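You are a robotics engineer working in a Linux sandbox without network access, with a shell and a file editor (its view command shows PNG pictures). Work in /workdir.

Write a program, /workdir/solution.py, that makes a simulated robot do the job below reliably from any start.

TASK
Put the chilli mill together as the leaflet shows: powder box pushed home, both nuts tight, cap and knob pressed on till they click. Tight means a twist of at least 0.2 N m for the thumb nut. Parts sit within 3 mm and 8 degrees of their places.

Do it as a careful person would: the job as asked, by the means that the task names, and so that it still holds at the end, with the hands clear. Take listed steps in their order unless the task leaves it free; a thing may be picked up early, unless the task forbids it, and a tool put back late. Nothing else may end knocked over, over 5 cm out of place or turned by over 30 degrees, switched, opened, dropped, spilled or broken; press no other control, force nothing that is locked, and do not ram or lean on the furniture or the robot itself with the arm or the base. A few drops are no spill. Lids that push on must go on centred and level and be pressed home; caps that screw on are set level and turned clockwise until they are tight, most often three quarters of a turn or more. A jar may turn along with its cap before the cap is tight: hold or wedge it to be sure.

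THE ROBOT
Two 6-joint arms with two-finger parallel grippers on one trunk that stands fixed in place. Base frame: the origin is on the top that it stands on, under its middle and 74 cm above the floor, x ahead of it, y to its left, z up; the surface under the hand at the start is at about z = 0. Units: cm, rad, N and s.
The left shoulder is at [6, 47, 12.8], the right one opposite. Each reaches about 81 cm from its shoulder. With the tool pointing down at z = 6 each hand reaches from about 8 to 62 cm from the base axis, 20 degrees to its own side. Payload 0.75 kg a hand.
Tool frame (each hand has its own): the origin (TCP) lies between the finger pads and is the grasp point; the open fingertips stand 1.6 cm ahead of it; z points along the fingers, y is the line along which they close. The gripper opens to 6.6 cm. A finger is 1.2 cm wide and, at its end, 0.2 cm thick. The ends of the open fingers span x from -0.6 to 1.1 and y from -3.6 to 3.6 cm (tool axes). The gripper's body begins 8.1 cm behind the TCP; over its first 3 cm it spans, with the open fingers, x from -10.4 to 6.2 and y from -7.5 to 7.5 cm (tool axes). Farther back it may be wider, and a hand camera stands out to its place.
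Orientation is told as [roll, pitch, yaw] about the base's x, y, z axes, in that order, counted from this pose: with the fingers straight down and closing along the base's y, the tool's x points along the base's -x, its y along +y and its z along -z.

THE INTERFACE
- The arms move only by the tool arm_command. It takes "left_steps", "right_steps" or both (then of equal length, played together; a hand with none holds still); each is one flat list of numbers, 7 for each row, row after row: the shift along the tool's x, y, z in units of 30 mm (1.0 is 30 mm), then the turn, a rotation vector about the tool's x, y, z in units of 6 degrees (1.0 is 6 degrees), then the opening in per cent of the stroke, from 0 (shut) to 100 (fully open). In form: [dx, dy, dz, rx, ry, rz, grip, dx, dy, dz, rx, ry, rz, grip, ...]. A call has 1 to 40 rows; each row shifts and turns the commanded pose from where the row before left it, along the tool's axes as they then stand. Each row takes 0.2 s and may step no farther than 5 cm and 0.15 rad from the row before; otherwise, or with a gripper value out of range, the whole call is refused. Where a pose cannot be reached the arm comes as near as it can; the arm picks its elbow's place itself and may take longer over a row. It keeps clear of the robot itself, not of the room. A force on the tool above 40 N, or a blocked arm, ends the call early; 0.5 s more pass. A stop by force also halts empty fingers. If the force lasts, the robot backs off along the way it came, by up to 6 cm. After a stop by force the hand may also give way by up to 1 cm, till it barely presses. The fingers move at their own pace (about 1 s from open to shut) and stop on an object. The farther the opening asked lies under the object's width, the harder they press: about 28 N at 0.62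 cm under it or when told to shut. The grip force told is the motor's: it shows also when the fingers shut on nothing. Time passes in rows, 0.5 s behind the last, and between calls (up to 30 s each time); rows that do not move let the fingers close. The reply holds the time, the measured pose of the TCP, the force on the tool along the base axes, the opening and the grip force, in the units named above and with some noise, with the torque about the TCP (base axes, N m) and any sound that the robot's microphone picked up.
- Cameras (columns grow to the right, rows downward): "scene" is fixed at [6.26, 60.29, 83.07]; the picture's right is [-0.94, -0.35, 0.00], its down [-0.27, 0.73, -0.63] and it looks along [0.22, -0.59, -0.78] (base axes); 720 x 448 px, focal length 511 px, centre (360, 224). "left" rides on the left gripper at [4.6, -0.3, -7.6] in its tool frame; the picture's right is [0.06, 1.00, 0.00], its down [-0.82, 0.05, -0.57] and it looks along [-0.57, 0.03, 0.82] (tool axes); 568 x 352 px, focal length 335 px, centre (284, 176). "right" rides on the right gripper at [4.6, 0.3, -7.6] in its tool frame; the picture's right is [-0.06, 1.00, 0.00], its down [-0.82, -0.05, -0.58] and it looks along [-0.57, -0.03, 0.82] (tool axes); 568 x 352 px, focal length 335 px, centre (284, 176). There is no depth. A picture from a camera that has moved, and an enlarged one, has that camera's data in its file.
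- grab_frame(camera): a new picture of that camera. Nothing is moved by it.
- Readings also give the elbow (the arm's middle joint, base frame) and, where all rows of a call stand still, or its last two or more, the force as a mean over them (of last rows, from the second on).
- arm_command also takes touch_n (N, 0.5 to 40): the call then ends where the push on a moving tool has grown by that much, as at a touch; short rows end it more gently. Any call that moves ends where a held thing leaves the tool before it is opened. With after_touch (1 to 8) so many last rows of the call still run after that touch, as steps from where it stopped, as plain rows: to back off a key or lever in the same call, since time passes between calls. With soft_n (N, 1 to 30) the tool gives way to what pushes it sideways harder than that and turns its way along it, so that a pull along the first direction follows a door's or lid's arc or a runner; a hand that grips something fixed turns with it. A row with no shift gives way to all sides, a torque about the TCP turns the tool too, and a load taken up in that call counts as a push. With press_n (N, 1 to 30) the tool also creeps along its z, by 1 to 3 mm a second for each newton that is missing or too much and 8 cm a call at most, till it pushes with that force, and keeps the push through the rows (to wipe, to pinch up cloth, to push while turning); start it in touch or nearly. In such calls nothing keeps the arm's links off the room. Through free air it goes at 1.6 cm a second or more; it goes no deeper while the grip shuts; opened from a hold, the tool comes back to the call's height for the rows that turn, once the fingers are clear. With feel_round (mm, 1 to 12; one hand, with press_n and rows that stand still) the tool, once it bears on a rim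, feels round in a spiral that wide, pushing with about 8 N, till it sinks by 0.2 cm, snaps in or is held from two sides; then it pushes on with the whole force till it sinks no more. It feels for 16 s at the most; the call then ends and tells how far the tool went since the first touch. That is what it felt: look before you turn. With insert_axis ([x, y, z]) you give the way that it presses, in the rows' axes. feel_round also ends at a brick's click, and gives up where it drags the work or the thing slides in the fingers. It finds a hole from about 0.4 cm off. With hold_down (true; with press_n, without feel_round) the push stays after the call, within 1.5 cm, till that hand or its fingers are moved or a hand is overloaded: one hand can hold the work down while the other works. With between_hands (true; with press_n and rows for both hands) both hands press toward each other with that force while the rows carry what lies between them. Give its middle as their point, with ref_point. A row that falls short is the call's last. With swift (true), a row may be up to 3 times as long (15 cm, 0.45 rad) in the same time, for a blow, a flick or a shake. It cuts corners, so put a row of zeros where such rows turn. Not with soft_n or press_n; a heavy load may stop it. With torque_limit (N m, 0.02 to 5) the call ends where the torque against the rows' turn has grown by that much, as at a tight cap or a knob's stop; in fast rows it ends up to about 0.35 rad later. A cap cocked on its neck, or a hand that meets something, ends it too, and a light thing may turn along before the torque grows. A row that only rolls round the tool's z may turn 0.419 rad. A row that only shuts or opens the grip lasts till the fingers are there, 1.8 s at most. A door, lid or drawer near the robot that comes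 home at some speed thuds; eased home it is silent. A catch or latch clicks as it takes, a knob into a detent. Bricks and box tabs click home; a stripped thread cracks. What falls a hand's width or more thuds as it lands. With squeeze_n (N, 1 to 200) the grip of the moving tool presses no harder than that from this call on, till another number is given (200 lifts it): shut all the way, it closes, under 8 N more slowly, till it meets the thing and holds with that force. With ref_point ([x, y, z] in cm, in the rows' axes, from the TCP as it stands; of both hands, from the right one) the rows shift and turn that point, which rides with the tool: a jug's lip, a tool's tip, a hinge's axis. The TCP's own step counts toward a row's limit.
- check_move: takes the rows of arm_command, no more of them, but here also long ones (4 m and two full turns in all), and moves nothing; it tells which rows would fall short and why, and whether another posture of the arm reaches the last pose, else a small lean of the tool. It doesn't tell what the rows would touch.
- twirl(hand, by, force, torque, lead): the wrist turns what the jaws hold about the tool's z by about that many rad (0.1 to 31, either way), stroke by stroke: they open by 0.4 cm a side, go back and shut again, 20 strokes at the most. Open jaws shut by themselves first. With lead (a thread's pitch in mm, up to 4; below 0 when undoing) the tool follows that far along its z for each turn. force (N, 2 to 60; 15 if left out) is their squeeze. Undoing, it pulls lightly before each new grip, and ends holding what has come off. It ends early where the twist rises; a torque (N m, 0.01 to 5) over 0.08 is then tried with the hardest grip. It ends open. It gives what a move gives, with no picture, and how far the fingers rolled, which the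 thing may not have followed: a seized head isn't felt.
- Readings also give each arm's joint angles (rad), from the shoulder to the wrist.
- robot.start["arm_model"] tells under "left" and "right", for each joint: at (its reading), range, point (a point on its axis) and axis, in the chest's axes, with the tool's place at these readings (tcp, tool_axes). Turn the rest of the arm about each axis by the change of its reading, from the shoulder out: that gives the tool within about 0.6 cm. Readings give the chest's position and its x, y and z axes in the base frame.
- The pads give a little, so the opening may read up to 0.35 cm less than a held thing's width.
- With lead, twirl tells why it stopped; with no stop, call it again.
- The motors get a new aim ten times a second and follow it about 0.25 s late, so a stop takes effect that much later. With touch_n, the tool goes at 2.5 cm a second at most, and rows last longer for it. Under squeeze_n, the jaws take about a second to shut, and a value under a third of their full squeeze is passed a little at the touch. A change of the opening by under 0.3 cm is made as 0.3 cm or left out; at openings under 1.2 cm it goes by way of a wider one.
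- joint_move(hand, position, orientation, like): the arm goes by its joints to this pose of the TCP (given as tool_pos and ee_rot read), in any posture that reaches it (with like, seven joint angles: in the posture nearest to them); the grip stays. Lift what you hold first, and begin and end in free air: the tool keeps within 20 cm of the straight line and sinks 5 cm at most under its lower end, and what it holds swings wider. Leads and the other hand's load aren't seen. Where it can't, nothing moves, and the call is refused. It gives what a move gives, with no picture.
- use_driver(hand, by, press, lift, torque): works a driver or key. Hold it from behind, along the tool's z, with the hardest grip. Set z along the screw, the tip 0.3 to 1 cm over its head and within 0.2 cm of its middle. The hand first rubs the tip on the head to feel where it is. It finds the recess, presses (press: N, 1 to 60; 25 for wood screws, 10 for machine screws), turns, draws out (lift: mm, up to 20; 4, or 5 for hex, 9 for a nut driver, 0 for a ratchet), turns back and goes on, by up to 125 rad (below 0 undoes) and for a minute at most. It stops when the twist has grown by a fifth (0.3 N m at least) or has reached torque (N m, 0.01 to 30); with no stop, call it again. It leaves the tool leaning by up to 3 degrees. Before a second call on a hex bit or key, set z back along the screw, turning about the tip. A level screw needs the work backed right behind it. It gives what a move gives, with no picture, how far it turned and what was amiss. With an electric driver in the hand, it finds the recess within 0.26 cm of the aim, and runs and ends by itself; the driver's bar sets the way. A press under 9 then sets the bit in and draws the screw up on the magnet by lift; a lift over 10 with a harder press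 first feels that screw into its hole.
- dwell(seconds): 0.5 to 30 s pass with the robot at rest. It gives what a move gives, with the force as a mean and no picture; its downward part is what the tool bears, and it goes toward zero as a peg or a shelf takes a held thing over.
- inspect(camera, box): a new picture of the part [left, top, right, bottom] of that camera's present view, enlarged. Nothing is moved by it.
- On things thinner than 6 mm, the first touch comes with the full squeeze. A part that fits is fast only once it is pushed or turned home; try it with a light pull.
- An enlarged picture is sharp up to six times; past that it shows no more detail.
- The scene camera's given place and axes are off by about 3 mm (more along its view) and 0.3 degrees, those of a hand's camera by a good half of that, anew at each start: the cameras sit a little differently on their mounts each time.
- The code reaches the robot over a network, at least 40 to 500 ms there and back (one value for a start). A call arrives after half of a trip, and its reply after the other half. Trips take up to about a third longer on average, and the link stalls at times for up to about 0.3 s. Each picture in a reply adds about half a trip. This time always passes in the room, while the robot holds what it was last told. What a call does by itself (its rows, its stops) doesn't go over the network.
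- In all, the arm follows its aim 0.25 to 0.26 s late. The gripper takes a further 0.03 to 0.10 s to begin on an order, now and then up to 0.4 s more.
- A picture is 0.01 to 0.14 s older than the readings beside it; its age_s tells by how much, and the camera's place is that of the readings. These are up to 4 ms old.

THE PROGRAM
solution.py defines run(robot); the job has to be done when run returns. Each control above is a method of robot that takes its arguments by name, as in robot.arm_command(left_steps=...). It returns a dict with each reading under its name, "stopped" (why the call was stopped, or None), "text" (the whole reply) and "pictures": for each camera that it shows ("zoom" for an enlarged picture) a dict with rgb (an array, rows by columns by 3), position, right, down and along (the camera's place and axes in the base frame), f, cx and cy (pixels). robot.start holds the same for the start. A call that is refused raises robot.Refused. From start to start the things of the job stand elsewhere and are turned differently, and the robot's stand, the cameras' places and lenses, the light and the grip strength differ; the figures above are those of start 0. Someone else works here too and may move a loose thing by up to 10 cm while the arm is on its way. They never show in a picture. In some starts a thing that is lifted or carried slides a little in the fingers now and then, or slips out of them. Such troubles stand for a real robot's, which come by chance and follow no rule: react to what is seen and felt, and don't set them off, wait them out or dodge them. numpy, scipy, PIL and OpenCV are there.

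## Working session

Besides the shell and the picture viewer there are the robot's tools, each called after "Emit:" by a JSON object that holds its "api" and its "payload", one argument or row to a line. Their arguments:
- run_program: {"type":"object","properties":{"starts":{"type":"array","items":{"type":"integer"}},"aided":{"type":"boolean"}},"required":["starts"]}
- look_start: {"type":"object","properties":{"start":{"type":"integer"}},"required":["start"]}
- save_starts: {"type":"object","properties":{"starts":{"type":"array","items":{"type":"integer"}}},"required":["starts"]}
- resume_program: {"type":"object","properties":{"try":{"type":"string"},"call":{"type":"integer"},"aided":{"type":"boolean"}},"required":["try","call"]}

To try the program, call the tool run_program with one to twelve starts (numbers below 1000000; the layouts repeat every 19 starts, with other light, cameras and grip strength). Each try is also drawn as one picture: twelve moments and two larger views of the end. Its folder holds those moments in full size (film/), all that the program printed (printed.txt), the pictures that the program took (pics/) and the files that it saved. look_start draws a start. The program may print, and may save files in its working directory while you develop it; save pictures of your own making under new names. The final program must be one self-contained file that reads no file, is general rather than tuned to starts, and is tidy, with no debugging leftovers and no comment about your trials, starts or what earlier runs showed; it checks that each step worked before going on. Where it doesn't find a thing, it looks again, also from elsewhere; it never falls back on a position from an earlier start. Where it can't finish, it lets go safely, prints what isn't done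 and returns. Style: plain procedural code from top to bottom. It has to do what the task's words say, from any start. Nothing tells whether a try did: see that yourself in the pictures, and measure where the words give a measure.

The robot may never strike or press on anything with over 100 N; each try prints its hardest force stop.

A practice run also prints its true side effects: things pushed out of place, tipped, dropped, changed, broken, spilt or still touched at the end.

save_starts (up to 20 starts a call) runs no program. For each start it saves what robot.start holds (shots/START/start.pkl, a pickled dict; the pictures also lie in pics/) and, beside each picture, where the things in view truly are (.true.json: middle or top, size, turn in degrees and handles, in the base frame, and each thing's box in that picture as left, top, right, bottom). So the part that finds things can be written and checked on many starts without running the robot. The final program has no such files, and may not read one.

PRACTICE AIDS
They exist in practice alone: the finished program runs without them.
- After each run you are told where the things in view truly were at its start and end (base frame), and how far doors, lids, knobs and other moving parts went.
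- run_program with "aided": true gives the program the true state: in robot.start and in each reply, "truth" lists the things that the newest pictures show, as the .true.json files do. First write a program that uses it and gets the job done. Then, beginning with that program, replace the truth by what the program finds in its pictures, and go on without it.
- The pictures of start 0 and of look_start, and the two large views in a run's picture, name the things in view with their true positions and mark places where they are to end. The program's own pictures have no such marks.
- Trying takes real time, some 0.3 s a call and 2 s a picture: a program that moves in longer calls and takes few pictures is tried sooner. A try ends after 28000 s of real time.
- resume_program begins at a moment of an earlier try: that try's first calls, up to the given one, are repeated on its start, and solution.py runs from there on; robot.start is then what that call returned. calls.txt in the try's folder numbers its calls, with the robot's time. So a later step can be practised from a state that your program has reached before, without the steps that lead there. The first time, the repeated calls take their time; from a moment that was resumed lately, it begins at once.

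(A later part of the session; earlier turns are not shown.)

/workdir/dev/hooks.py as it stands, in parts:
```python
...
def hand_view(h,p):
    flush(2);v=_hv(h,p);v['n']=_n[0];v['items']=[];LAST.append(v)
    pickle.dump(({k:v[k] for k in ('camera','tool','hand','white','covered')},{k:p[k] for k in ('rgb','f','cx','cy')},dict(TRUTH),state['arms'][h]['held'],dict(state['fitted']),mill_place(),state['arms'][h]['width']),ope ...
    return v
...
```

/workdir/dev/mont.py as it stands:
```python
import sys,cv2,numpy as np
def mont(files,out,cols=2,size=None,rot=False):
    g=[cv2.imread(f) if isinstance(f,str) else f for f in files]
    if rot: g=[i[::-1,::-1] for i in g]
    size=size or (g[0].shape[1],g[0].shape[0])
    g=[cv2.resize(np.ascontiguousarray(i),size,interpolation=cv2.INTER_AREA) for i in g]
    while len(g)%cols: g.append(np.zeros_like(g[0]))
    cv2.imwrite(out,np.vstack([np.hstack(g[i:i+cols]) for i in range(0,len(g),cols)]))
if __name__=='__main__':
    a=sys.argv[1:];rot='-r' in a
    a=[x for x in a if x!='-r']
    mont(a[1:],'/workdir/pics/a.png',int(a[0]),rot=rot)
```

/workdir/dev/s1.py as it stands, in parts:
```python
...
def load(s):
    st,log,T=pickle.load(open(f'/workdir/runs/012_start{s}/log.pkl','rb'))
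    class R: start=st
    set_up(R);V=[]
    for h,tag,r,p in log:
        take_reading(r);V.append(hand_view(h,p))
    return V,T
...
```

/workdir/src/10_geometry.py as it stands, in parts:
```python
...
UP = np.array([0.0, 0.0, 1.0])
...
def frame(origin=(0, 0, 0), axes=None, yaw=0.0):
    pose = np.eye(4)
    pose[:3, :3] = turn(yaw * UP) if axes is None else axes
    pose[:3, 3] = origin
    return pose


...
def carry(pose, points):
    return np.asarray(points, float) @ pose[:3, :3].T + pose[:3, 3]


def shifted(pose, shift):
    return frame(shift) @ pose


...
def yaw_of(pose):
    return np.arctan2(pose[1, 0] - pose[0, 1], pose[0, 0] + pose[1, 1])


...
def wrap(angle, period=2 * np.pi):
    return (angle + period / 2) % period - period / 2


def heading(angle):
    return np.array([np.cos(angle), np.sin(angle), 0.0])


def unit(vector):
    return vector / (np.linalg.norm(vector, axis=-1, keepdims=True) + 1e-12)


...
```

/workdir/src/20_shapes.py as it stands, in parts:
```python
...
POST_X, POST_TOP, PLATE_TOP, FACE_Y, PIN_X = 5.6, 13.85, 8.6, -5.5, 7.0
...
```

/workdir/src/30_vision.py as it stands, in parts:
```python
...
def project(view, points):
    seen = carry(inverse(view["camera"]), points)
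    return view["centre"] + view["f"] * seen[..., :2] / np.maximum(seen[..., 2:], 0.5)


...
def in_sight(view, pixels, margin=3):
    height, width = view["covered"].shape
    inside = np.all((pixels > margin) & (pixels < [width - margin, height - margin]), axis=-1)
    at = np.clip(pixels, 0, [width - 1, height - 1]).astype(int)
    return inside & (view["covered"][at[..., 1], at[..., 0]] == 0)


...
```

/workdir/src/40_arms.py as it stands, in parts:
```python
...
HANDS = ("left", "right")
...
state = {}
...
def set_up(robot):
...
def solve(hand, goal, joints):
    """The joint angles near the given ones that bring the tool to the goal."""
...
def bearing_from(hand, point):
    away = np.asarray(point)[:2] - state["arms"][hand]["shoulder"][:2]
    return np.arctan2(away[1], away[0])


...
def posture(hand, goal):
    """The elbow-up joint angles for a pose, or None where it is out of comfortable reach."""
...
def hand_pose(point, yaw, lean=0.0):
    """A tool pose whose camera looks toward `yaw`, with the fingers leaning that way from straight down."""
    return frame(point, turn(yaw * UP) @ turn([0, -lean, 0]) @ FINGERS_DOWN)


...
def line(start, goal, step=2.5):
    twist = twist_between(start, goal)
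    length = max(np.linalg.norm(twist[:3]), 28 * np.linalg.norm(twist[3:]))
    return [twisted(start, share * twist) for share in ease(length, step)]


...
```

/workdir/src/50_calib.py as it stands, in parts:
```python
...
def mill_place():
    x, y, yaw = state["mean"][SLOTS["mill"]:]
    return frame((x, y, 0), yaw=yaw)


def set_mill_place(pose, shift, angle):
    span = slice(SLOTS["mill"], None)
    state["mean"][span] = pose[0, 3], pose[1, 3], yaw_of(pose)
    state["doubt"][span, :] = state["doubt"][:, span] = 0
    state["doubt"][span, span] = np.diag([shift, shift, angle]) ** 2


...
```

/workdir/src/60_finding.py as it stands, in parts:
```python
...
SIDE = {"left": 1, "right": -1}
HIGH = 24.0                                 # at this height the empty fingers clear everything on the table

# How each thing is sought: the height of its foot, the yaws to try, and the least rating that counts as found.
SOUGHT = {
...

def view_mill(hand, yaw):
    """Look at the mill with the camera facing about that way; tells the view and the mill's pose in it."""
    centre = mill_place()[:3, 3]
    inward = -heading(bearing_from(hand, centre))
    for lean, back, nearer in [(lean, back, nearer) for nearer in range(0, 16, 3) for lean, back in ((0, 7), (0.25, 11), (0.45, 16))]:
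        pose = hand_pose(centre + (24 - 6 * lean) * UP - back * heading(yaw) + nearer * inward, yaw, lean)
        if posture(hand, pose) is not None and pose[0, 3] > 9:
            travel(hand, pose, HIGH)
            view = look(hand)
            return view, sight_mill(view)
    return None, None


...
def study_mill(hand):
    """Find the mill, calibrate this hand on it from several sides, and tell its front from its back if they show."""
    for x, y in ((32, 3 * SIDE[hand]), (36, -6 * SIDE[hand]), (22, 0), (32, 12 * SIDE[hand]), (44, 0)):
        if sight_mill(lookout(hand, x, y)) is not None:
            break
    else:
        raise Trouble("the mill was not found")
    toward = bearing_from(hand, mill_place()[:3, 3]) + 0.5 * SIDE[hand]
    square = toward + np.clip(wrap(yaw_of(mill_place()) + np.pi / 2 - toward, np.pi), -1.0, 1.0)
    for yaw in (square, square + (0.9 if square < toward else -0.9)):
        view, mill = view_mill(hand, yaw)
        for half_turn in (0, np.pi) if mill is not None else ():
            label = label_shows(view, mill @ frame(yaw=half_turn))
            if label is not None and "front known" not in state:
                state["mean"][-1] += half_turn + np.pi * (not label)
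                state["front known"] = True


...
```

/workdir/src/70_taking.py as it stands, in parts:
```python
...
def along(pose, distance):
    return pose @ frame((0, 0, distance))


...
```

```bash
cd /workdir && awk '/== cap/{f=1} f' runs/049_start4/log.txt | cut -c1-230; grep -h "== box" -B1 runs/049_*/log.txt | cut -c1-200; ls shots | tr '\n' ' '
```

```text
 704   994 == cap REL [-0.1  -0.03] y-112 t0 z[18.2, 20.2]
 704   994 SAVED cap
 706  1002   grip knob (38.72 -37.28 0.35 y0.0 t0.1) ([38.4, -37.5, 2.2], -92.0, 0, [0.4, 3.9], '@706') <38.90 -37.20 3.55 y22.5 t0.1> cost 0.0 crowd 0.0
 708  1006     seen knob (38.39 -37.04 0.40 y0.0 t0.1) 2.89 
 710  1007     seen knob (38.37 -37.00 0.46 y-0.0 t0.3) 2.66 
 722  1021   grasp knob 2.65 True 2.52
 727  1029   gauge knob (0.14 7.43 20.76 y-22.1 t1.3) -> 0.68/43 (0.06 7.43 20.84 y-22.1 t1.4) 0.65/46 (0.08 7.43 20.73 y-22.1 t2.9) REL [0.06 7.27] y-112 t2 z[20.5, 24.2] l0.64/345 r0.57/135
 732  1034   gauge knob (-0.03 7.06 19.66 y-22.3 t1.0) -> 0.66/40 (-0.07 7.17 19.75 y-22.3 t1.3) 0.62/42 (-0.04 7.18 19.60 y-22.3 t3.1) REL [-0.07  7.02] y-112 t2 z[19.4, 23.0] l0.65/349 r0.64/136
 735  1039   enter 2.00 True in 3 calls (0.04 7.08 18.72 y-22.7 t1.2) [0.7, 1.3, 3.4] 2.52
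 737  1042   lowered (0.06 7.09 17.75 y-22.5 t1.2) [0.6, 0.6, 7.2] 2.52
 754  1061    ! arm_command {} ['heard: snap, pop']
 759  1068   meas knob (0.00 7.09 17.19 y-22.5 t0.0) -> 0.58/35 (0.10 7.10 17.16 y-22.5 t0.3) REL [0.02 7.05] y-108 t3 z[16.8, 20.5] l0.63/340 r0.52/157
 759  1068 == knob REL [0.02 7.05] y-108 t3 z[16.8, 20.5]
 759  1068 SAVED knob
 761  1068   meas crank (0.01 -0.00 16.73 y90.3 t2.1) -> 0.62/75 (0.02 0.03 16.72 y89.2 t2.4) REL [0.06 3.38] y89 t3 z[16.1, 19.3] l0.63/346 r0.60/181
 132   170   meas box (-0.00 -1.90 1.60 y0.0 t0.0) -> 0.47/53 (0.09 -2.13 1.82 y-0.2 t0.3) REL [-0.13 -2.15] y0 t0 z[1.5, 5.5] r0.77/197 l0.48/99
 132   170 == box REL [-0.13 -2.15] y0 t0 z[1.5, 5.5]
--
  99   131   meas box (-0.00 -1.90 1.60 y0.0 t0.0) -> 0.61/73 (0.11 -2.10 1.81 y-0.5 t0.4) REL [-0.04 -2.1 ] y0 t0 z[1.5, 5.5] r0.74/208 l0.61/129
  99   131 == box REL [-0.04 -2.1 ] y0 t0 z[1.5, 5.5]
--
  94   147   meas box (-0.00 -1.90 1.60 y0.0 t0.0) -> 0.48/61 (-0.06 -2.13 1.92 y0.7 t0.6) REL [-0.03 -2.09] y0 t0 z[1.5, 5.5] r0.73/193 l0.41/91
  94   147 == box REL [-0.03 -2.09] y0 t0 z[1.5, 5.5]
--
 167   229   meas box (-0.00 -1.90 1.60 y0.0 t0.0) -> 0.52/61 (-0.05 -2.07 1.77 y0.4 t0.4) REL [-0.05 -2.12] y0 t0 z[1.5, 5.5] r0.76/194 l0.55/116
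 167   229 == box REL [-0.05 -2.12] y0 t0 z[1.5, 5.5]
--
 309   367    ! arm_command {} ['stopped in row 1 (left hand): force passed its limit at 48 N (the readings are from after the stop); cp is now the measured one']
 314   375 == box REL [ -8.05 -43.97] y90 t0 z[0.4, 4.4]
--
 268   304   meas box (0.00 -1.90 1.60 y0.0 t0.0) -> 0.60/64 (-0.01 -2.11 1.79 y0.1 t0.3) REL [ 0.03 -2.12] y0 t0 z[1.5, 5.5] r0.77/203 l0.63/128
 268   304 == box REL [ 0.03 -2.12] y0 t0 z[1.5, 5.5]
0 1 10 11 12 13 14 15 16 17 18 2 3 4 5 6 7 8 9 
```

```bash
cd /workdir && cat > dev/lay.py <<'E'
import json,glob,numpy as np
for s in range(19):
    T={}
    for f in glob.glob('/workdir/shots/%d/pics/*.true.json'%s):
        j=json.load(open(f));j=j if isinstance(j,list) else j.get('things',j)
        for t in j: T[t['name']+('%d'%t['centre'][0] if 'nut' in t['name'] else '')]=t
    print(s,' '.join('%s(%d,%d|%d)'%(k.split()[-1][:4],*t['centre'][:2],t['yaw']) if k.split()[-1] in('mill','box') else '%s(%d,%d)'%(k.split()[-1][:4],*t['centre'][:2]) for k,t in sorted(T.items()) if k in('chilli mill','powder box','burr spindle','ring burr','brass hopper')))
E
python3 dev/lay.py; grep -h "mill [lr]" runs/049_start{0,4,8,13,14,18}/log.txt | awk 'NR%14==0' | cut -c1-150
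```

```text
0 hopp(41,33) spin(44,20) mill(30,2|81) box(30,23|-91) burr(29,35)
1 hopp(36,35) spin(38,22) mill(29,2|-174) box(24,25|-89) burr(23,37)
2 hopp(41,31) spin(44,18) mill(36,-2|131) box(30,20|-87) burr(28,32)
3 hopp(37,35) spin(40,22) mill(31,2|-57) box(26,24|-90) burr(25,36)
4 hopp(40,30) spin(43,17) mill(36,-1|-114) box(29,19|-88) burr(28,31)
5 hopp(36,33) spin(38,20) mill(28,2|156) box(24,23|-92) burr(24,35)
6 hopp(41,40) spin(44,27) mill(29,10|-1) box(30,29|-89) burr(29,41)
7 hopp(42,22) spin(45,9) mill(36,-6|-92) box(31,12|-90) burr(30,24)
8 hopp(37,34) spin(40,21) mill(30,3|-98) box(26,24|-90) burr(25,36)
9 hopp(36,34) spin(38,20) mill(31,2|-7) box(24,23|-91) burr(23,35)
10 hopp(36,40) spin(38,26) mill(31,9|-27) box(24,30|-94) burr(24,42)
11 hopp(36,25) spin(39,13) mill(26,-4|-58) box(25,15|-89) burr(23,27)
12 hopp(42,36) spin(44,23) mill(33,5|138) box(30,25|-90) burr(29,37)
13 hopp(37,37) spin(39,24) mill(37,8|79) box(25,27|-93) burr(24,39)
14 hopp(37,35) spin(39,22) mill(37,4|-102) box(25,25|-92) burr(24,37)
15 hopp(41,31) spin(44,17) mill(38,-2|141) box(30,20|-91) burr(29,32)
16 hopp(40,31) spin(43,18) mill(34,-2|13) box(29,20|-88) burr(28,32)
17 hopp(42,26) spin(44,13) mill(36,-6|-146) box(30,15|-90) burr(29,27)
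18 hopp(37,34) spin(40,21) mill(25,2|158) box(25,23|-88) burr(24,35)
 261   342   mill l 0.54 153 s1.2 [-0.15 -0.02 -0.26] (17.99 -3.23 -0.13 y170.3 t0.2) ([18.2, -3.3, 7.9], 170.0)
  24    40   mill l 0.81 99 s1.3 [ 0.04 -0.04  0.01] (36.51 -1.46 0.01 y-113.2 t0.3) ([36.8, -1.7, 7.9], -114.0)
   8    12   mill l 0.74 168 s1.0 [-0.15 -0.07  0.06] (30.58 3.48 0.01 y79.1 t0.2) ([30.7, 3.5, 7.9], -98.0)
 236   273   mill r 0.69 170 s9.8 [-0.61 -1.32 -0.  ] (16.51 -5.73 -0.00 y160.4 t0.1) ([16.6, -6.1, 7.9], 160.0)
  98   131   mill r 0.75 211 s2.2 [ 0.04 -0.38 -0.  ] (18.53 2.15 -0.00 y-178.4 t0.4) ([17.8, 2.2, 7.9], -179.0)
  32    54   mill l 0.86 93 s2.1 [ 0.01 -0.05  0.08] (33.65 3.39 0.08 y-119.4 t0.7) ([34.8, 3.6, 7.9], -120.0)
```

View /workdir/runs/049_start4/film.png

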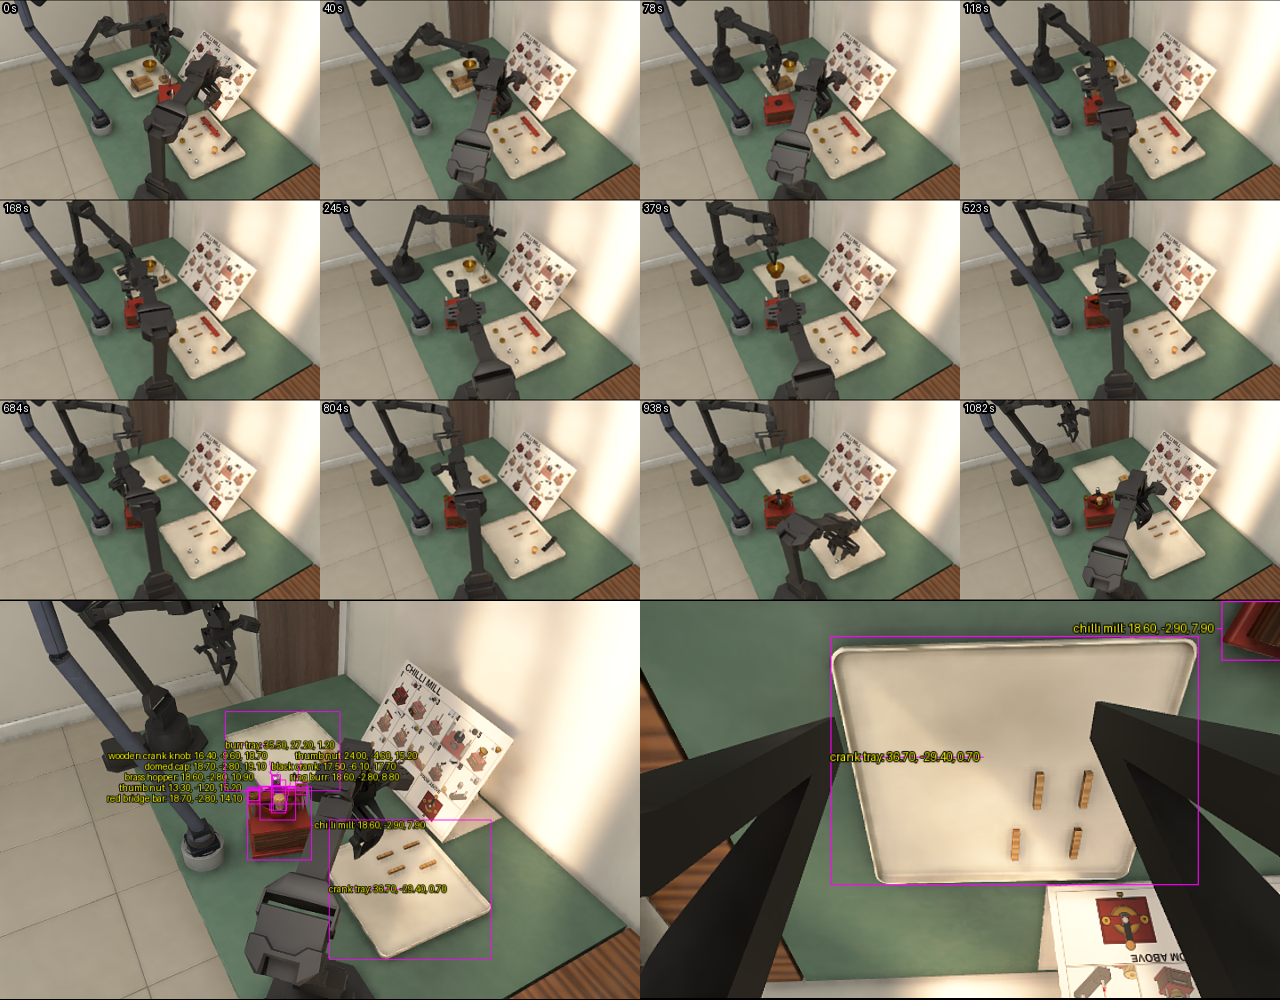

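```bash
cd /workdir && cp -r src src_049 && python3 - <<'E'
import re
def sub(f,a,b):
    s=open('src/'+f).read();assert s.count(a)==1,(f,a,s.count(a));open('src/'+f,'w').write(s.replace(a,b))
sub('60_finding.py','''def view_mill(hand, yaw):
    """Look at the mill with the camera facing about that way; tells the view and the mill's pose in it."""
    centre = mill_place()[:3, 3]
    inward = -heading(bearing_from(hand, centre))
    for lean, back, nearer in [(lean, back, nearer) for nearer in range(0, 16, 3) for lean, back in ((0, 7), (0.25, 11), (0.45, 16))]:
''','''def view_mill(hand, yaw, stances):
    """Look at the mill with the camera facing about that way; tells the view and the mill's pose in it."""
    centre = mill_place()[:3, 3]
    inward = -heading(bearing_from(hand, centre))
    for lean, back, nearer in [(lean, back, nearer) for nearer in range(0, 16, 3) for lean, back in stances]:
''')
sub('60_finding.py','''    for yaw in (square, square + (0.9 if square < toward else -0.9)):
        view, mill = view_mill(hand, yaw)
''','''    for yaw, stances in ((square, STANCES[::-1]), (square + (0.9 if square < toward else -0.9), STANCES)):
        view, mill = view_mill(hand, yaw, stances)
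''')
sub('60_finding.py','''HIGH = 24.0                                 # at this height the empty fingers clear everything on the table
''','''HIGH = 24.0                                 # at this height the empty fingers clear everything on the table
STANCES = ((0, 7), (0.25, 11), (0.45, 16))  # for a look at the mill: the hand's lean, and how far it stands back
''')
E
cat > dev/g1.py <<'E'
from src import *
import json
class R: pass
def load(s):
    r=R();r.start=pickle.load(open('/workdir/shots/%d/start.pkl'%s,'rb'));set_up(r)
    for hand in HANDS: hand_view(hand,r.start['pictures'][hand])
    T={}
    for f in glob.glob('/workdir/shots/%d/pics/*.true.json'%s):
        j=json.load(open(f));j=j if isinstance(j,list) else j.get('things',j)
        for t in j: T[t['name']]=t
    return T
if __name__=='__main__':
  for s in range(19):
    T=load(s);m=T['chilli mill'];set_mill_place(frame(m['centre'][:2]+[0],yaw=np.radians(m['yaw'])),.1,.01);out=[]
    for hand in HANDS:
        toward = bearing_from(hand, mill_place()[:3, 3]) + 0.5 * SIDE[hand]
        square = toward + np.clip(wrap(yaw_of(mill_place()) + np.pi / 2 - toward, np.pi), -1.0, 1.0)
        for yaw, stances in ((square, STANCES[::-1]), (square + (0.9 if square < toward else -0.9), STANCES)):
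            centre = mill_place()[:3, 3];inward = -heading(bearing_from(hand, centre));o='-'
            for lean, back, nearer in [(lean, back, nearer) for nearer in range(0, 16, 3) for lean, back in stances]:
                pose = hand_pose(centre + (24 - 6 * lean) * UP - back * heading(yaw) + nearer * inward, yaw, lean)
                if posture(hand, pose) is not None and pose[0, 3] > 9:
                    v=dict(state['arms'][hand]['whole view']);v['camera']=pose@v['mount'];v['covered']=np.zeros((352,568),np.uint8)
                    best=(-1,0)
                    for ht in (0,np.pi):
                        M=mill_place()@frame(yaw=ht);across, up = np.meshgrid(np.linspace(-1, 1, 16), np.linspace(0, 1, 4))
                        P=carry(M,np.dstack([3.2*across,0*across+FACE_Y,5.6+up]).reshape(-1,3))
                        best=max(best,(unit(P.mean(0)-v['camera'][:3,3])@M[:3,1],in_sight(v,project(v,P)).mean()))
                    o='%.2f/%d cos%.2f in%.1f'%(lean,nearer,*best);break
            out.append(o)
    print(s,' | '.join(out))
E
cd dev && python3 g1.py
```

```text
0 0.45/0 cos0.67 in1.0 | 0.00/0 cos0.07 in1.0 | 0.45/0 cos0.67 in1.0 | 0.00/0 cos0.07 in1.0
1 0.45/0 cos0.67 in1.0 | 0.00/0 cos0.06 in1.0 | 0.45/0 cos0.66 in1.0 | 0.00/0 cos0.03 in1.0
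2 0.45/9 cos0.55 in1.0 | 0.25/0 cos0.08 in1.0 | 0.45/0 cos0.67 in1.0 | 0.25/0 cos0.18 in1.0
3 0.45/3 cos0.65 in1.0 | 0.00/0 cos0.03 in1.0 | 0.45/0 cos0.67 in1.0 | 0.00/0 cos0.07 in1.0
4 0.45/0 cos0.67 in1.0 | 0.25/0 cos0.20 in1.0 | 0.45/3 cos0.67 in1.0 | 0.00/0 cos0.07 in1.0
5 0.45/0 cos0.59 in1.0 | 0.00/0 cos-0.09 in1.0 | 0.45/0 cos0.67 in1.0 | 0.00/0 cos0.06 in1.0
6 0.45/0 cos0.66 in1.0 | 0.00/0 cos0.03 in1.0 | 0.45/0 cos0.67 in1.0 | 0.25/0 cos0.18 in1.0
7 0.45/0 cos0.67 in1.0 | 0.25/0 cos0.21 in1.0 | 0.45/0 cos0.67 in1.0 | 0.00/0 cos0.08 in1.0
8 0.45/0 cos0.67 in1.0 | 0.00/0 cos0.07 in1.0 | 0.45/3 cos0.68 in1.0 | 0.00/0 cos0.07 in1.0
9 0.45/0 cos0.66 in1.0 | 0.00/0 cos0.01 in1.0 | 0.45/0 cos0.66 in1.0 | 0.00/0 cos0.05 in1.0
10 0.45/0 cos0.51 in1.0 | 0.00/0 cos-0.16 in1.0 | 0.45/0 cos0.67 in1.0 | 0.45/0 cos0.30 in1.0
11 0.25/6 cos0.39 in1.0 | 0.00/0 cos-0.02 in1.0 | 0.45/0 cos0.67 in1.0 | 0.00/0 cos0.07 in1.0
12 0.25/0 cos0.43 in1.0 | 0.00/0 cos-0.04 in1.0 | 0.45/0 cos0.67 in1.0 | 0.45/3 cos0.40 in1.0
13 0.45/0 cos0.67 in1.0 | 0.00/0 cos0.07 in1.0 | 0.45/9 cos0.69 in1.0 | 0.25/0 cos0.21 in1.0
14 0.45/0 cos0.67 in1.0 | 0.00/0 cos0.07 in1.0 | 0.45/6 cos0.69 in1.0 | 0.25/0 cos0.20 in1.0
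15 0.25/9 cos0.29 in1.0 | 0.25/0 cos-0.01 in1.0 | 0.45/0 cos0.67 in1.0 | 0.25/0 cos0.19 in1.0
16 0.45/0 cos0.67 in1.0 | 0.25/0 cos0.19 in1.0 | 0.45/0 cos0.63 in1.0 | 0.00/0 cos-0.05 in1.0
17 0.45/0 cos0.67 in1.0 | 0.45/0 cos0.31 in1.0 | 0.25/0 cos0.41 in1.0 | 0.00/0 cos-0.07 in1.0
18 0.45/0 cos0.62 in1.0 | 0.00/0 cos-0.05 in1.0 | 0.45/0 cos0.67 in1.0 | 0.00/0 cos0.05 in1.0
```

```bash
cd /workdir/dev && cat > g2.py <<'E'
from g1 import *
load(0);h='right'
for y in (-7,-3,0,3,7):
  for yaw in (170,185):
    M=frame((18.5,y,0),yaw=np.radians(yaw));mid=carry(M,(0,7,19.1));o=[]
    for sw in (0.3,0.5,0.7,0.9,1.1):
        P=hand_pose(mid,np.radians(yaw)-np.pi/2+sw,np.pi/2)@frame(yaw=np.pi/2)
        r=[posture(h,p) for p in (P,along(P,-7),shifted(along(P,-7),8*UP))]
        o.append('%.1f:%s'%(sw,'-' if r[0] is None else ''.join('x' if a is None else '.' for a in r)+str(r[0].round(1))))
    print(y,yaw,*o)
print(P)
E
python3 g2.py
```

```text
-7 170 0.3:- 0.5:- 0.7:- 0.9:- 1.1:...[ 0.7  0.3  2.1  1.4  1.8 -0.8]
-7 185 0.3:- 0.5:- 0.7:...[ 0.6  0.2  2.2  1.4  1.7 -0.8] 0.9:...[ 0.6  0.3  2.   1.3  1.8 -0.8] 1.1:.xx[ 0.7  0.4  1.8  1.2  2.  -0.7]
-3 170 0.3:- 0.5:- 0.7:- 0.9:- 1.1:...[ 0.7  0.3  2.   1.4  1.7 -0.8]
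-3 185 0.3:- 0.5:- 0.7:- 0.9:...[ 0.7  0.4  1.9  1.4  1.8 -0.7] 1.1:..x[ 0.8  0.5  1.7  1.3  1.9 -0.7]
0 170 0.3:- 0.5:- 0.7:- 0.9:- 1.1:...[ 0.8  0.4  1.9  1.5  1.7 -0.7]
0 185 0.3:- 0.5:- 0.7:- 0.9:...[ 0.8  0.4  1.8  1.4  1.7 -0.7] 1.1:...[ 0.8  0.5  1.6  1.3  1.9 -0.6]
3 170 0.3:- 0.5:- 0.7:- 0.9:- 1.1:-
3 185 0.3:- 0.5:- 0.7:- 0.9:...[ 0.8  0.5  1.7  1.5  1.7 -0.6] 1.1:...[ 0.8  0.6  1.5  1.4  1.9 -0.6]
7 170 0.3:- 0.5:- 0.7:- 0.9:- 1.1:-
7 185 0.3:- 0.5:- 0.7:- 0.9:- 1.1:...[ 0.9  0.7  1.3  1.4  1.8 -0.5]
[[-0.37 -0.   -0.93 19.11]
 [-0.93 -0.    0.37  0.03]
 [-0.    1.   -0.   19.1 ]
 [ 0.    0.    0.    1.  ]]
```

```bash
cd /workdir/dev && cat > g2.py <<'E'
from g1 import *
load(0);h='right'
for x,y in ((17,-8),(20,-3),(18,0),(17,3),(20,8)):
  for yaw in (162,193):
    M=frame((x,y,0),yaw=np.radians(yaw));mid=carry(M,(0,7,19.1))
    for a in (np.radians(yaw)-np.pi/2+.7,bearing_from(h,mid)+1.05):
        P=hand_pose(mid,a,np.pi/2)@frame(yaw=np.pi/2)
        V=hand_pose(mid-7*heading(a)+8*UP,a-np.pi/2);q=posture(h,V);Q=[q]
        for p in line(V,shifted(along(P,-7),5*UP))+line(shifted(along(P,-7),5*UP),along(P,-7))+line(along(P,-7),P): Q.append(solve(h,p,Q[-1]))
        Q=np.array(Q);print(x,y,yaw,'off %d'%np.degrees(wrap(a-np.radians(yaw)+np.pi/2)),len(Q),Q.min(0).round(1),Q.max(0).round(1),Q[-1].round(1),np.abs(np.diff(Q,axis=0)).max().round(2),carry(P,(0,0,-27)).round(0))
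E
python3 g2.py
```

```text
17 -8 162 off 40 31 [ 0.4 -0.5  1.7  0.   1.3 -1. ] [ 1.2 -0.1  2.6  1.8  1.7  0.8] [ 0.7 -0.1  2.6  1.8  1.4 -1. ] 0.1 [ 25. -40.  19.]
17 -8 162 off 62 31 [ 0.4 -0.2  1.6  0.   1.6 -0.9] [1.1 0.2 2.3 1.5 1.8 0.3] [ 0.7  0.1  2.3  1.5  1.6 -0.9] 0.09 [ 34. -34.  19.]
17 -8 193 off 40 31 [ 0.4 -0.1  1.5  0.   1.7 -0.8] [1.  0.3 2.1 1.3 2.  0.1] [ 0.6  0.3  2.1  1.3  1.8 -0.8] 0.09 [ 40. -31.  19.]
17 -8 193 off 25 31 [ 0.4 -0.2  1.6  0.   1.6 -0.9] [1.  0.2 2.3 1.5 1.8 0.3] [ 0.6  0.1  2.3  1.5  1.6 -0.9] 0.09 [ 36. -36.  19.]
20 -3 162 off 40 31 [ 0.5 -0.3  1.5  0.   1.2 -0.9] [1.1 0.1 2.5 1.9 1.7 0.7] [ 0.8  0.1  2.4  1.9  1.3 -0.9] 0.11 [ 28. -35.  19.]
20 -3 162 off 60 31 [ 0.5 -0.1  1.4  0.   1.5 -0.8] [1.1 0.3 2.1 1.6 1.7 0.4] [ 0.7  0.2  2.1  1.6  1.6 -0.8] 0.09 [ 36. -30.  19.]
20 -3 193 off 40 31 [ 0.5  0.1  1.3  0.   1.7 -0.7] [1.  0.5 1.9 1.4 1.9 0.1] [ 0.7  0.4  1.9  1.4  1.8 -0.7] 0.09 [ 43. -26.  19.]
20 -3 193 off 24 31 [ 0.5 -0.   1.4  0.   1.5 -0.8] [1.  0.3 2.1 1.6 1.7 0.4] [ 0.7  0.3  2.1  1.6  1.6 -0.8] 0.09 [ 38. -31.  19.]
18 0 162 off 40 31 [ 0.7 -0.3  1.4  0.   1.1 -0.9] [1.2 0.1 2.5 2.  1.7 0.8] [ 0.9  0.1  2.4  2.   1.3 -0.9] 0.12 [ 26. -32.  19.]
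18 0 162 off 64 31 [ 0.6  0.   1.3  0.   1.5 -0.8] [1.2 0.3 2.  1.6 1.7 0.4] [ 0.8  0.3  2.   1.6  1.6 -0.8] 0.09 [ 35. -25.  19.]
18 0 193 off 40 31 [ 0.6  0.2  1.2  0.   1.7 -0.7] [1.1 0.5 1.8 1.5 1.9 0.2] [ 0.8  0.4  1.8  1.5  1.7 -0.7] 0.09 [ 41. -23.  19.]
18 0 193 off 28 31 [ 0.6  0.   1.3  0.   1.5 -0.8] [1.1 0.3 2.  1.6 1.8 0.4] [ 0.8  0.3  2.   1.6  1.5 -0.8] 0.09 [ 37. -27.  19.]
17 3 162 off 40 31 [ 0.8 -0.2  1.3  0.   1.  -0.9] [1.3 0.1 2.4 2.  1.7 0.9] [ 1.   0.1  2.3  2.   1.2 -0.9] 0.13 [ 25. -29.  19.]
17 3 162 off 66 31 [ 0.7  0.1  1.2  0.   1.5 -0.7] [1.2 0.4 1.9 1.6 1.8 0.4] [ 0.9  0.4  1.9  1.6  1.5 -0.7] 0.09 [ 35. -21.  19.]
17 3 193 off 40 31 [ 0.7  0.2  1.1  0.   1.6 -0.7] [1.1 0.5 1.8 1.5 1.8 0.2] [ 0.8  0.4  1.8  1.5  1.6 -0.7] 0.09 [ 40. -20.  19.]
17 3 193 off 30 31 [ 0.6  0.1  1.1  0.   1.5 -0.7] [1.1 0.4 1.9 1.6 1.8 0.4] [ 0.8  0.4  1.9  1.6  1.5 -0.7] 0.09 [ 37. -23.  19.]
20 8 162 off 40 31 [ 0.8 -0.1  1.   0.   1.  -0.9] [1.2 0.3 2.2 2.  1.8 0.9] [ 1.   0.3  2.1  2.   1.1 -0.9] 0.13 [ 28. -24.  19.]
20 8 162 off 64 31 [ 0.8  0.3  0.8  0.   1.5 -0.6] [1.2 0.5 1.7 1.6 1.9 0.4] [ 0.9  0.5  1.7  1.6  1.5 -0.6] 0.09 [ 37. -17.  19.]
20 8 193 off 40 31 [ 0.7  0.4  0.5  0.   1.6 -0.5] [1.1 0.6 1.5 1.5 2.  0.2] [ 0.9  0.6  1.5  1.5  1.6 -0.5] 0.09 [ 43. -15.  19.]
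20 8 193 off 29 31 [ 0.7  0.3  0.7  0.   1.5 -0.6] [1.1 0.5 1.7 1.6 1.9 0.4] [ 0.9  0.5  1.7  1.6  1.5 -0.6] 0.09 [ 40. -19.  19.]
```

```bash
cd /workdir/dev && python3 - <<'E'
from mont import mont
R='/workdir/runs/049_start'
mont([R+'4/o0166.jpg',R+'4/o0167.jpg',R+'14/o0094.jpg',R+'0/o0132.jpg'],'/workdir/pics/a.png',2,rot=True)
E
grep -h "seen nut" ../runs/049_*/log.txt | awk '{print $(NF)}' | sort -n | tr '\n' ' '; grep -h -A12 "grasp box" ../runs/049_start4/log.txt | cut -c1-220 | head -30
```

```text
THERE 1.26 1.95 2.04 2.06 2.14 2.16 2.20 2.20 2.21 2.22 2.23 2.23 2.24 2.24 2.26 2.26 2.26 2.26 2.27 2.28 2.28 2.29 2.30 2.31 2.31 2.32 2.34 2.34 2.34 2.35 2.36 2.36 2.37 2.37 2.39 2.39 2.39 2.39 2.39 2.40 2.40 2.40 2.40 2.40 2.41 2.41 2.41 2.41 2.41 2.41 2.42 2.43 2.43 2.44 2.45 2.45 2.46 2.47 2.47 2.48 2.49 2.51 2.52 2.52 2.53   66   107   grasp box 1.0 True 1.01
  70   112   gauge box (-0.03 -13.98 2.03 y-0.1 t1.3) -> 0.56/57 (0.27 -13.83 1.96 y-0.3 t1.1) 0.68/67 (0.07 -13.86 1.94 y-0.0 t4.6) REL [  0.26 -13.97] y0 t5 z[1.3, 6.2] r0.75/210
  79   121   mill r 0.71 201 s2.5 [-0.08 -0.33  0.01] (19.02 -0.71 0.01 y164.7 t0.3) ([19.4, -0.8, 7.9], 164.0)
  80   121   gauge box (-0.27 -12.02 1.67 y-0.1 t1.6) -> 0.67/57 (-0.14 -12.11 1.81 y-0.2 t1.5) 0.76/66 (-0.18 -12.15 1.75 y-0.9 t3.7) REL [ -0.18 -12.43] y0 t2 z[1.3, 5.8] r0.70/196
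  83   124   mill r 0.72 179 s13.5 [-0.65 -1.98  0.01] (18.43 -2.34 0.01 y164.6 t0.1) ([18.8, -2.4, 7.9], 164.0)
  84   124   gauge box (-0.08 -10.48 1.65 y-0.3 t1.0) -> 0.68/65 (-0.04 -12.31 1.60 y0.5 t0.5) 0.71/67 (-0.04 -12.39 1.52 y-0.2 t0.8) REL [ -0.08 -12.4 ] y0 t1 z[1.3, 5.5] r0.72/179
  87   127   gauge box (0.74 -12.14 2.23 y0.1 t0.9) -> 0.63/63 (0.74 -12.14 2.23 y0.1 t1.2) 0.67/66 (0.74 -12.14 2.24 y0.6 t1.5) REL [  0.67 -12.5 ] y0 t2 z[1.9, 6.2] r0.75/193
  93   133   gauge box (-0.11 -11.70 1.66 y0.3 t1.3) -> 0.72/65 (-0.10 -11.65 1.71 y0.1 t1.2) 0.72/65 (-0.11 -11.66 1.71 y-0.0 t1.4) REL [ -0.13 -11.9 ] y0 t1 z[1.5, 5.6] r0.73/189
  97   137   mill r 0.73 188 s2.0 [-0.02 -0.23  0.02] (18.39 -2.53 0.02 y164.0 t0.1) ([18.8, -2.6, 7.9], 163.0)
  98   137   gauge box (-0.20 -11.26 1.54 y-0.1 t2.4) -> 0.73/67 (-0.06 -11.21 1.71 y-0.2 t2.2) 0.71/66 (-0.08 -11.16 1.77 y-0.1 t1.6) REL [ -0.04 -11.51] y1 t1 z[1.5, 5.7] r0.74/190
 100   140   mill r 0.74 190 s2.2 [-0.03 -0.24  0.02] (18.38 -2.54 0.02 y163.9 t0.1) ([18.8, -2.6, 7.9], 163.0)
 101   140   gauge box (0.31 -12.60 2.05 y0.1 t0.3) -> 0.68/70 (0.33 -12.59 2.01 y0.3 t0.3) 0.66/68 (0.28 -12.55 2.11 y1.5 t1.3) REL [  0.4  -12.95] y2 t1 z[1.6, 6.0] r0.75/191
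 107   147   mill r 0.74 189 s2.3 [-0.03 -0.24  0.02] (18.38 -2.54 0.02 y163.8 t0.1) ([18.8, -2.6, 7.9], 163.0)
--
 140   194   grasp box 1.0 True 1.01
 143   200   mill r 0.76 194 s3.3 [-0.04 -0.27  0.01] (18.37 -2.56 0.01 y163.3 t0.1) ([18.7, -2.6, 7.9], 162.0)
 144   200   gauge box (-0.03 -14.01 2.04 y0.0 t1.3) -> 0.64/69 (0.63 -14.12 2.19 y1.5 t1.1) 0.65/71 (0.63 -14.02 2.30 y1.8 t0.7) REL [  0.59 -14.11] y2 t1 z[1.9, 6.2] r0.76/194
 150   205   gauge box (-0.04 -11.60 1.68 y-0.2 t1.2) -> 0.66/58 (-0.04 -11.53 1.69 y-0.1 t1.0) 0.70/63 (-0.07 -11.44 1.81 y0.5 t0.4) REL [ -0.02 -11.57] y0 t1 z[1.5, 5.7] r0.77/197
 154   208   gauge box (0.09 -10.65 1.69 y0.1 t1.1) -> 0.63/52 (0.11 -10.63 1.74 y0.1 t1.0) 0.65/53 (0.08 -10.52 1.86 y0.6 t0.4) REL [  0.11 -10.69] y0 t1 z[1.6, 5.7] r0.75/192
 167   229   meas box (-0.00 -1.90 1.60 y0.0 t0.0) -> 0.52/61 (-0.05 -2.07 1.77 y0.4 t0.4) REL [-0.05 -2.12] y0 t0 z[1.5, 5.5] r0.76/194 l0.55/116
 167   229 == box REL [-0.05 -2.12] y0 t0 z[1.5, 5.5]
 167   229 SAVED box
 170   238   mill r 0.81 143 s0.9 [-0.1  -0.2  -0.19] (18.32 -2.63 -0.12 y163.3 t0.2) ([18.6, -2.9, 7.9], 162.0)
 172   240   grip spindle (43.54 17.85 0.87 y91.0 t0.3) ([43.8, 17.5, 7.5], -88.0, 0, [0.8, 14.2], '@172') <43.79 17.87 10.47 y1.0 t0.3> cost 0.1 crowd 0.0
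 174   245     seen stand (43.39 17.93 0.94 y92.8 t0.3) 1.68 
 176   246     seen stand (43.40 17.94 0.95 y93.0 t0.3) 1.80 
 188   260   grasp spindle 0.9 True 0.79
```

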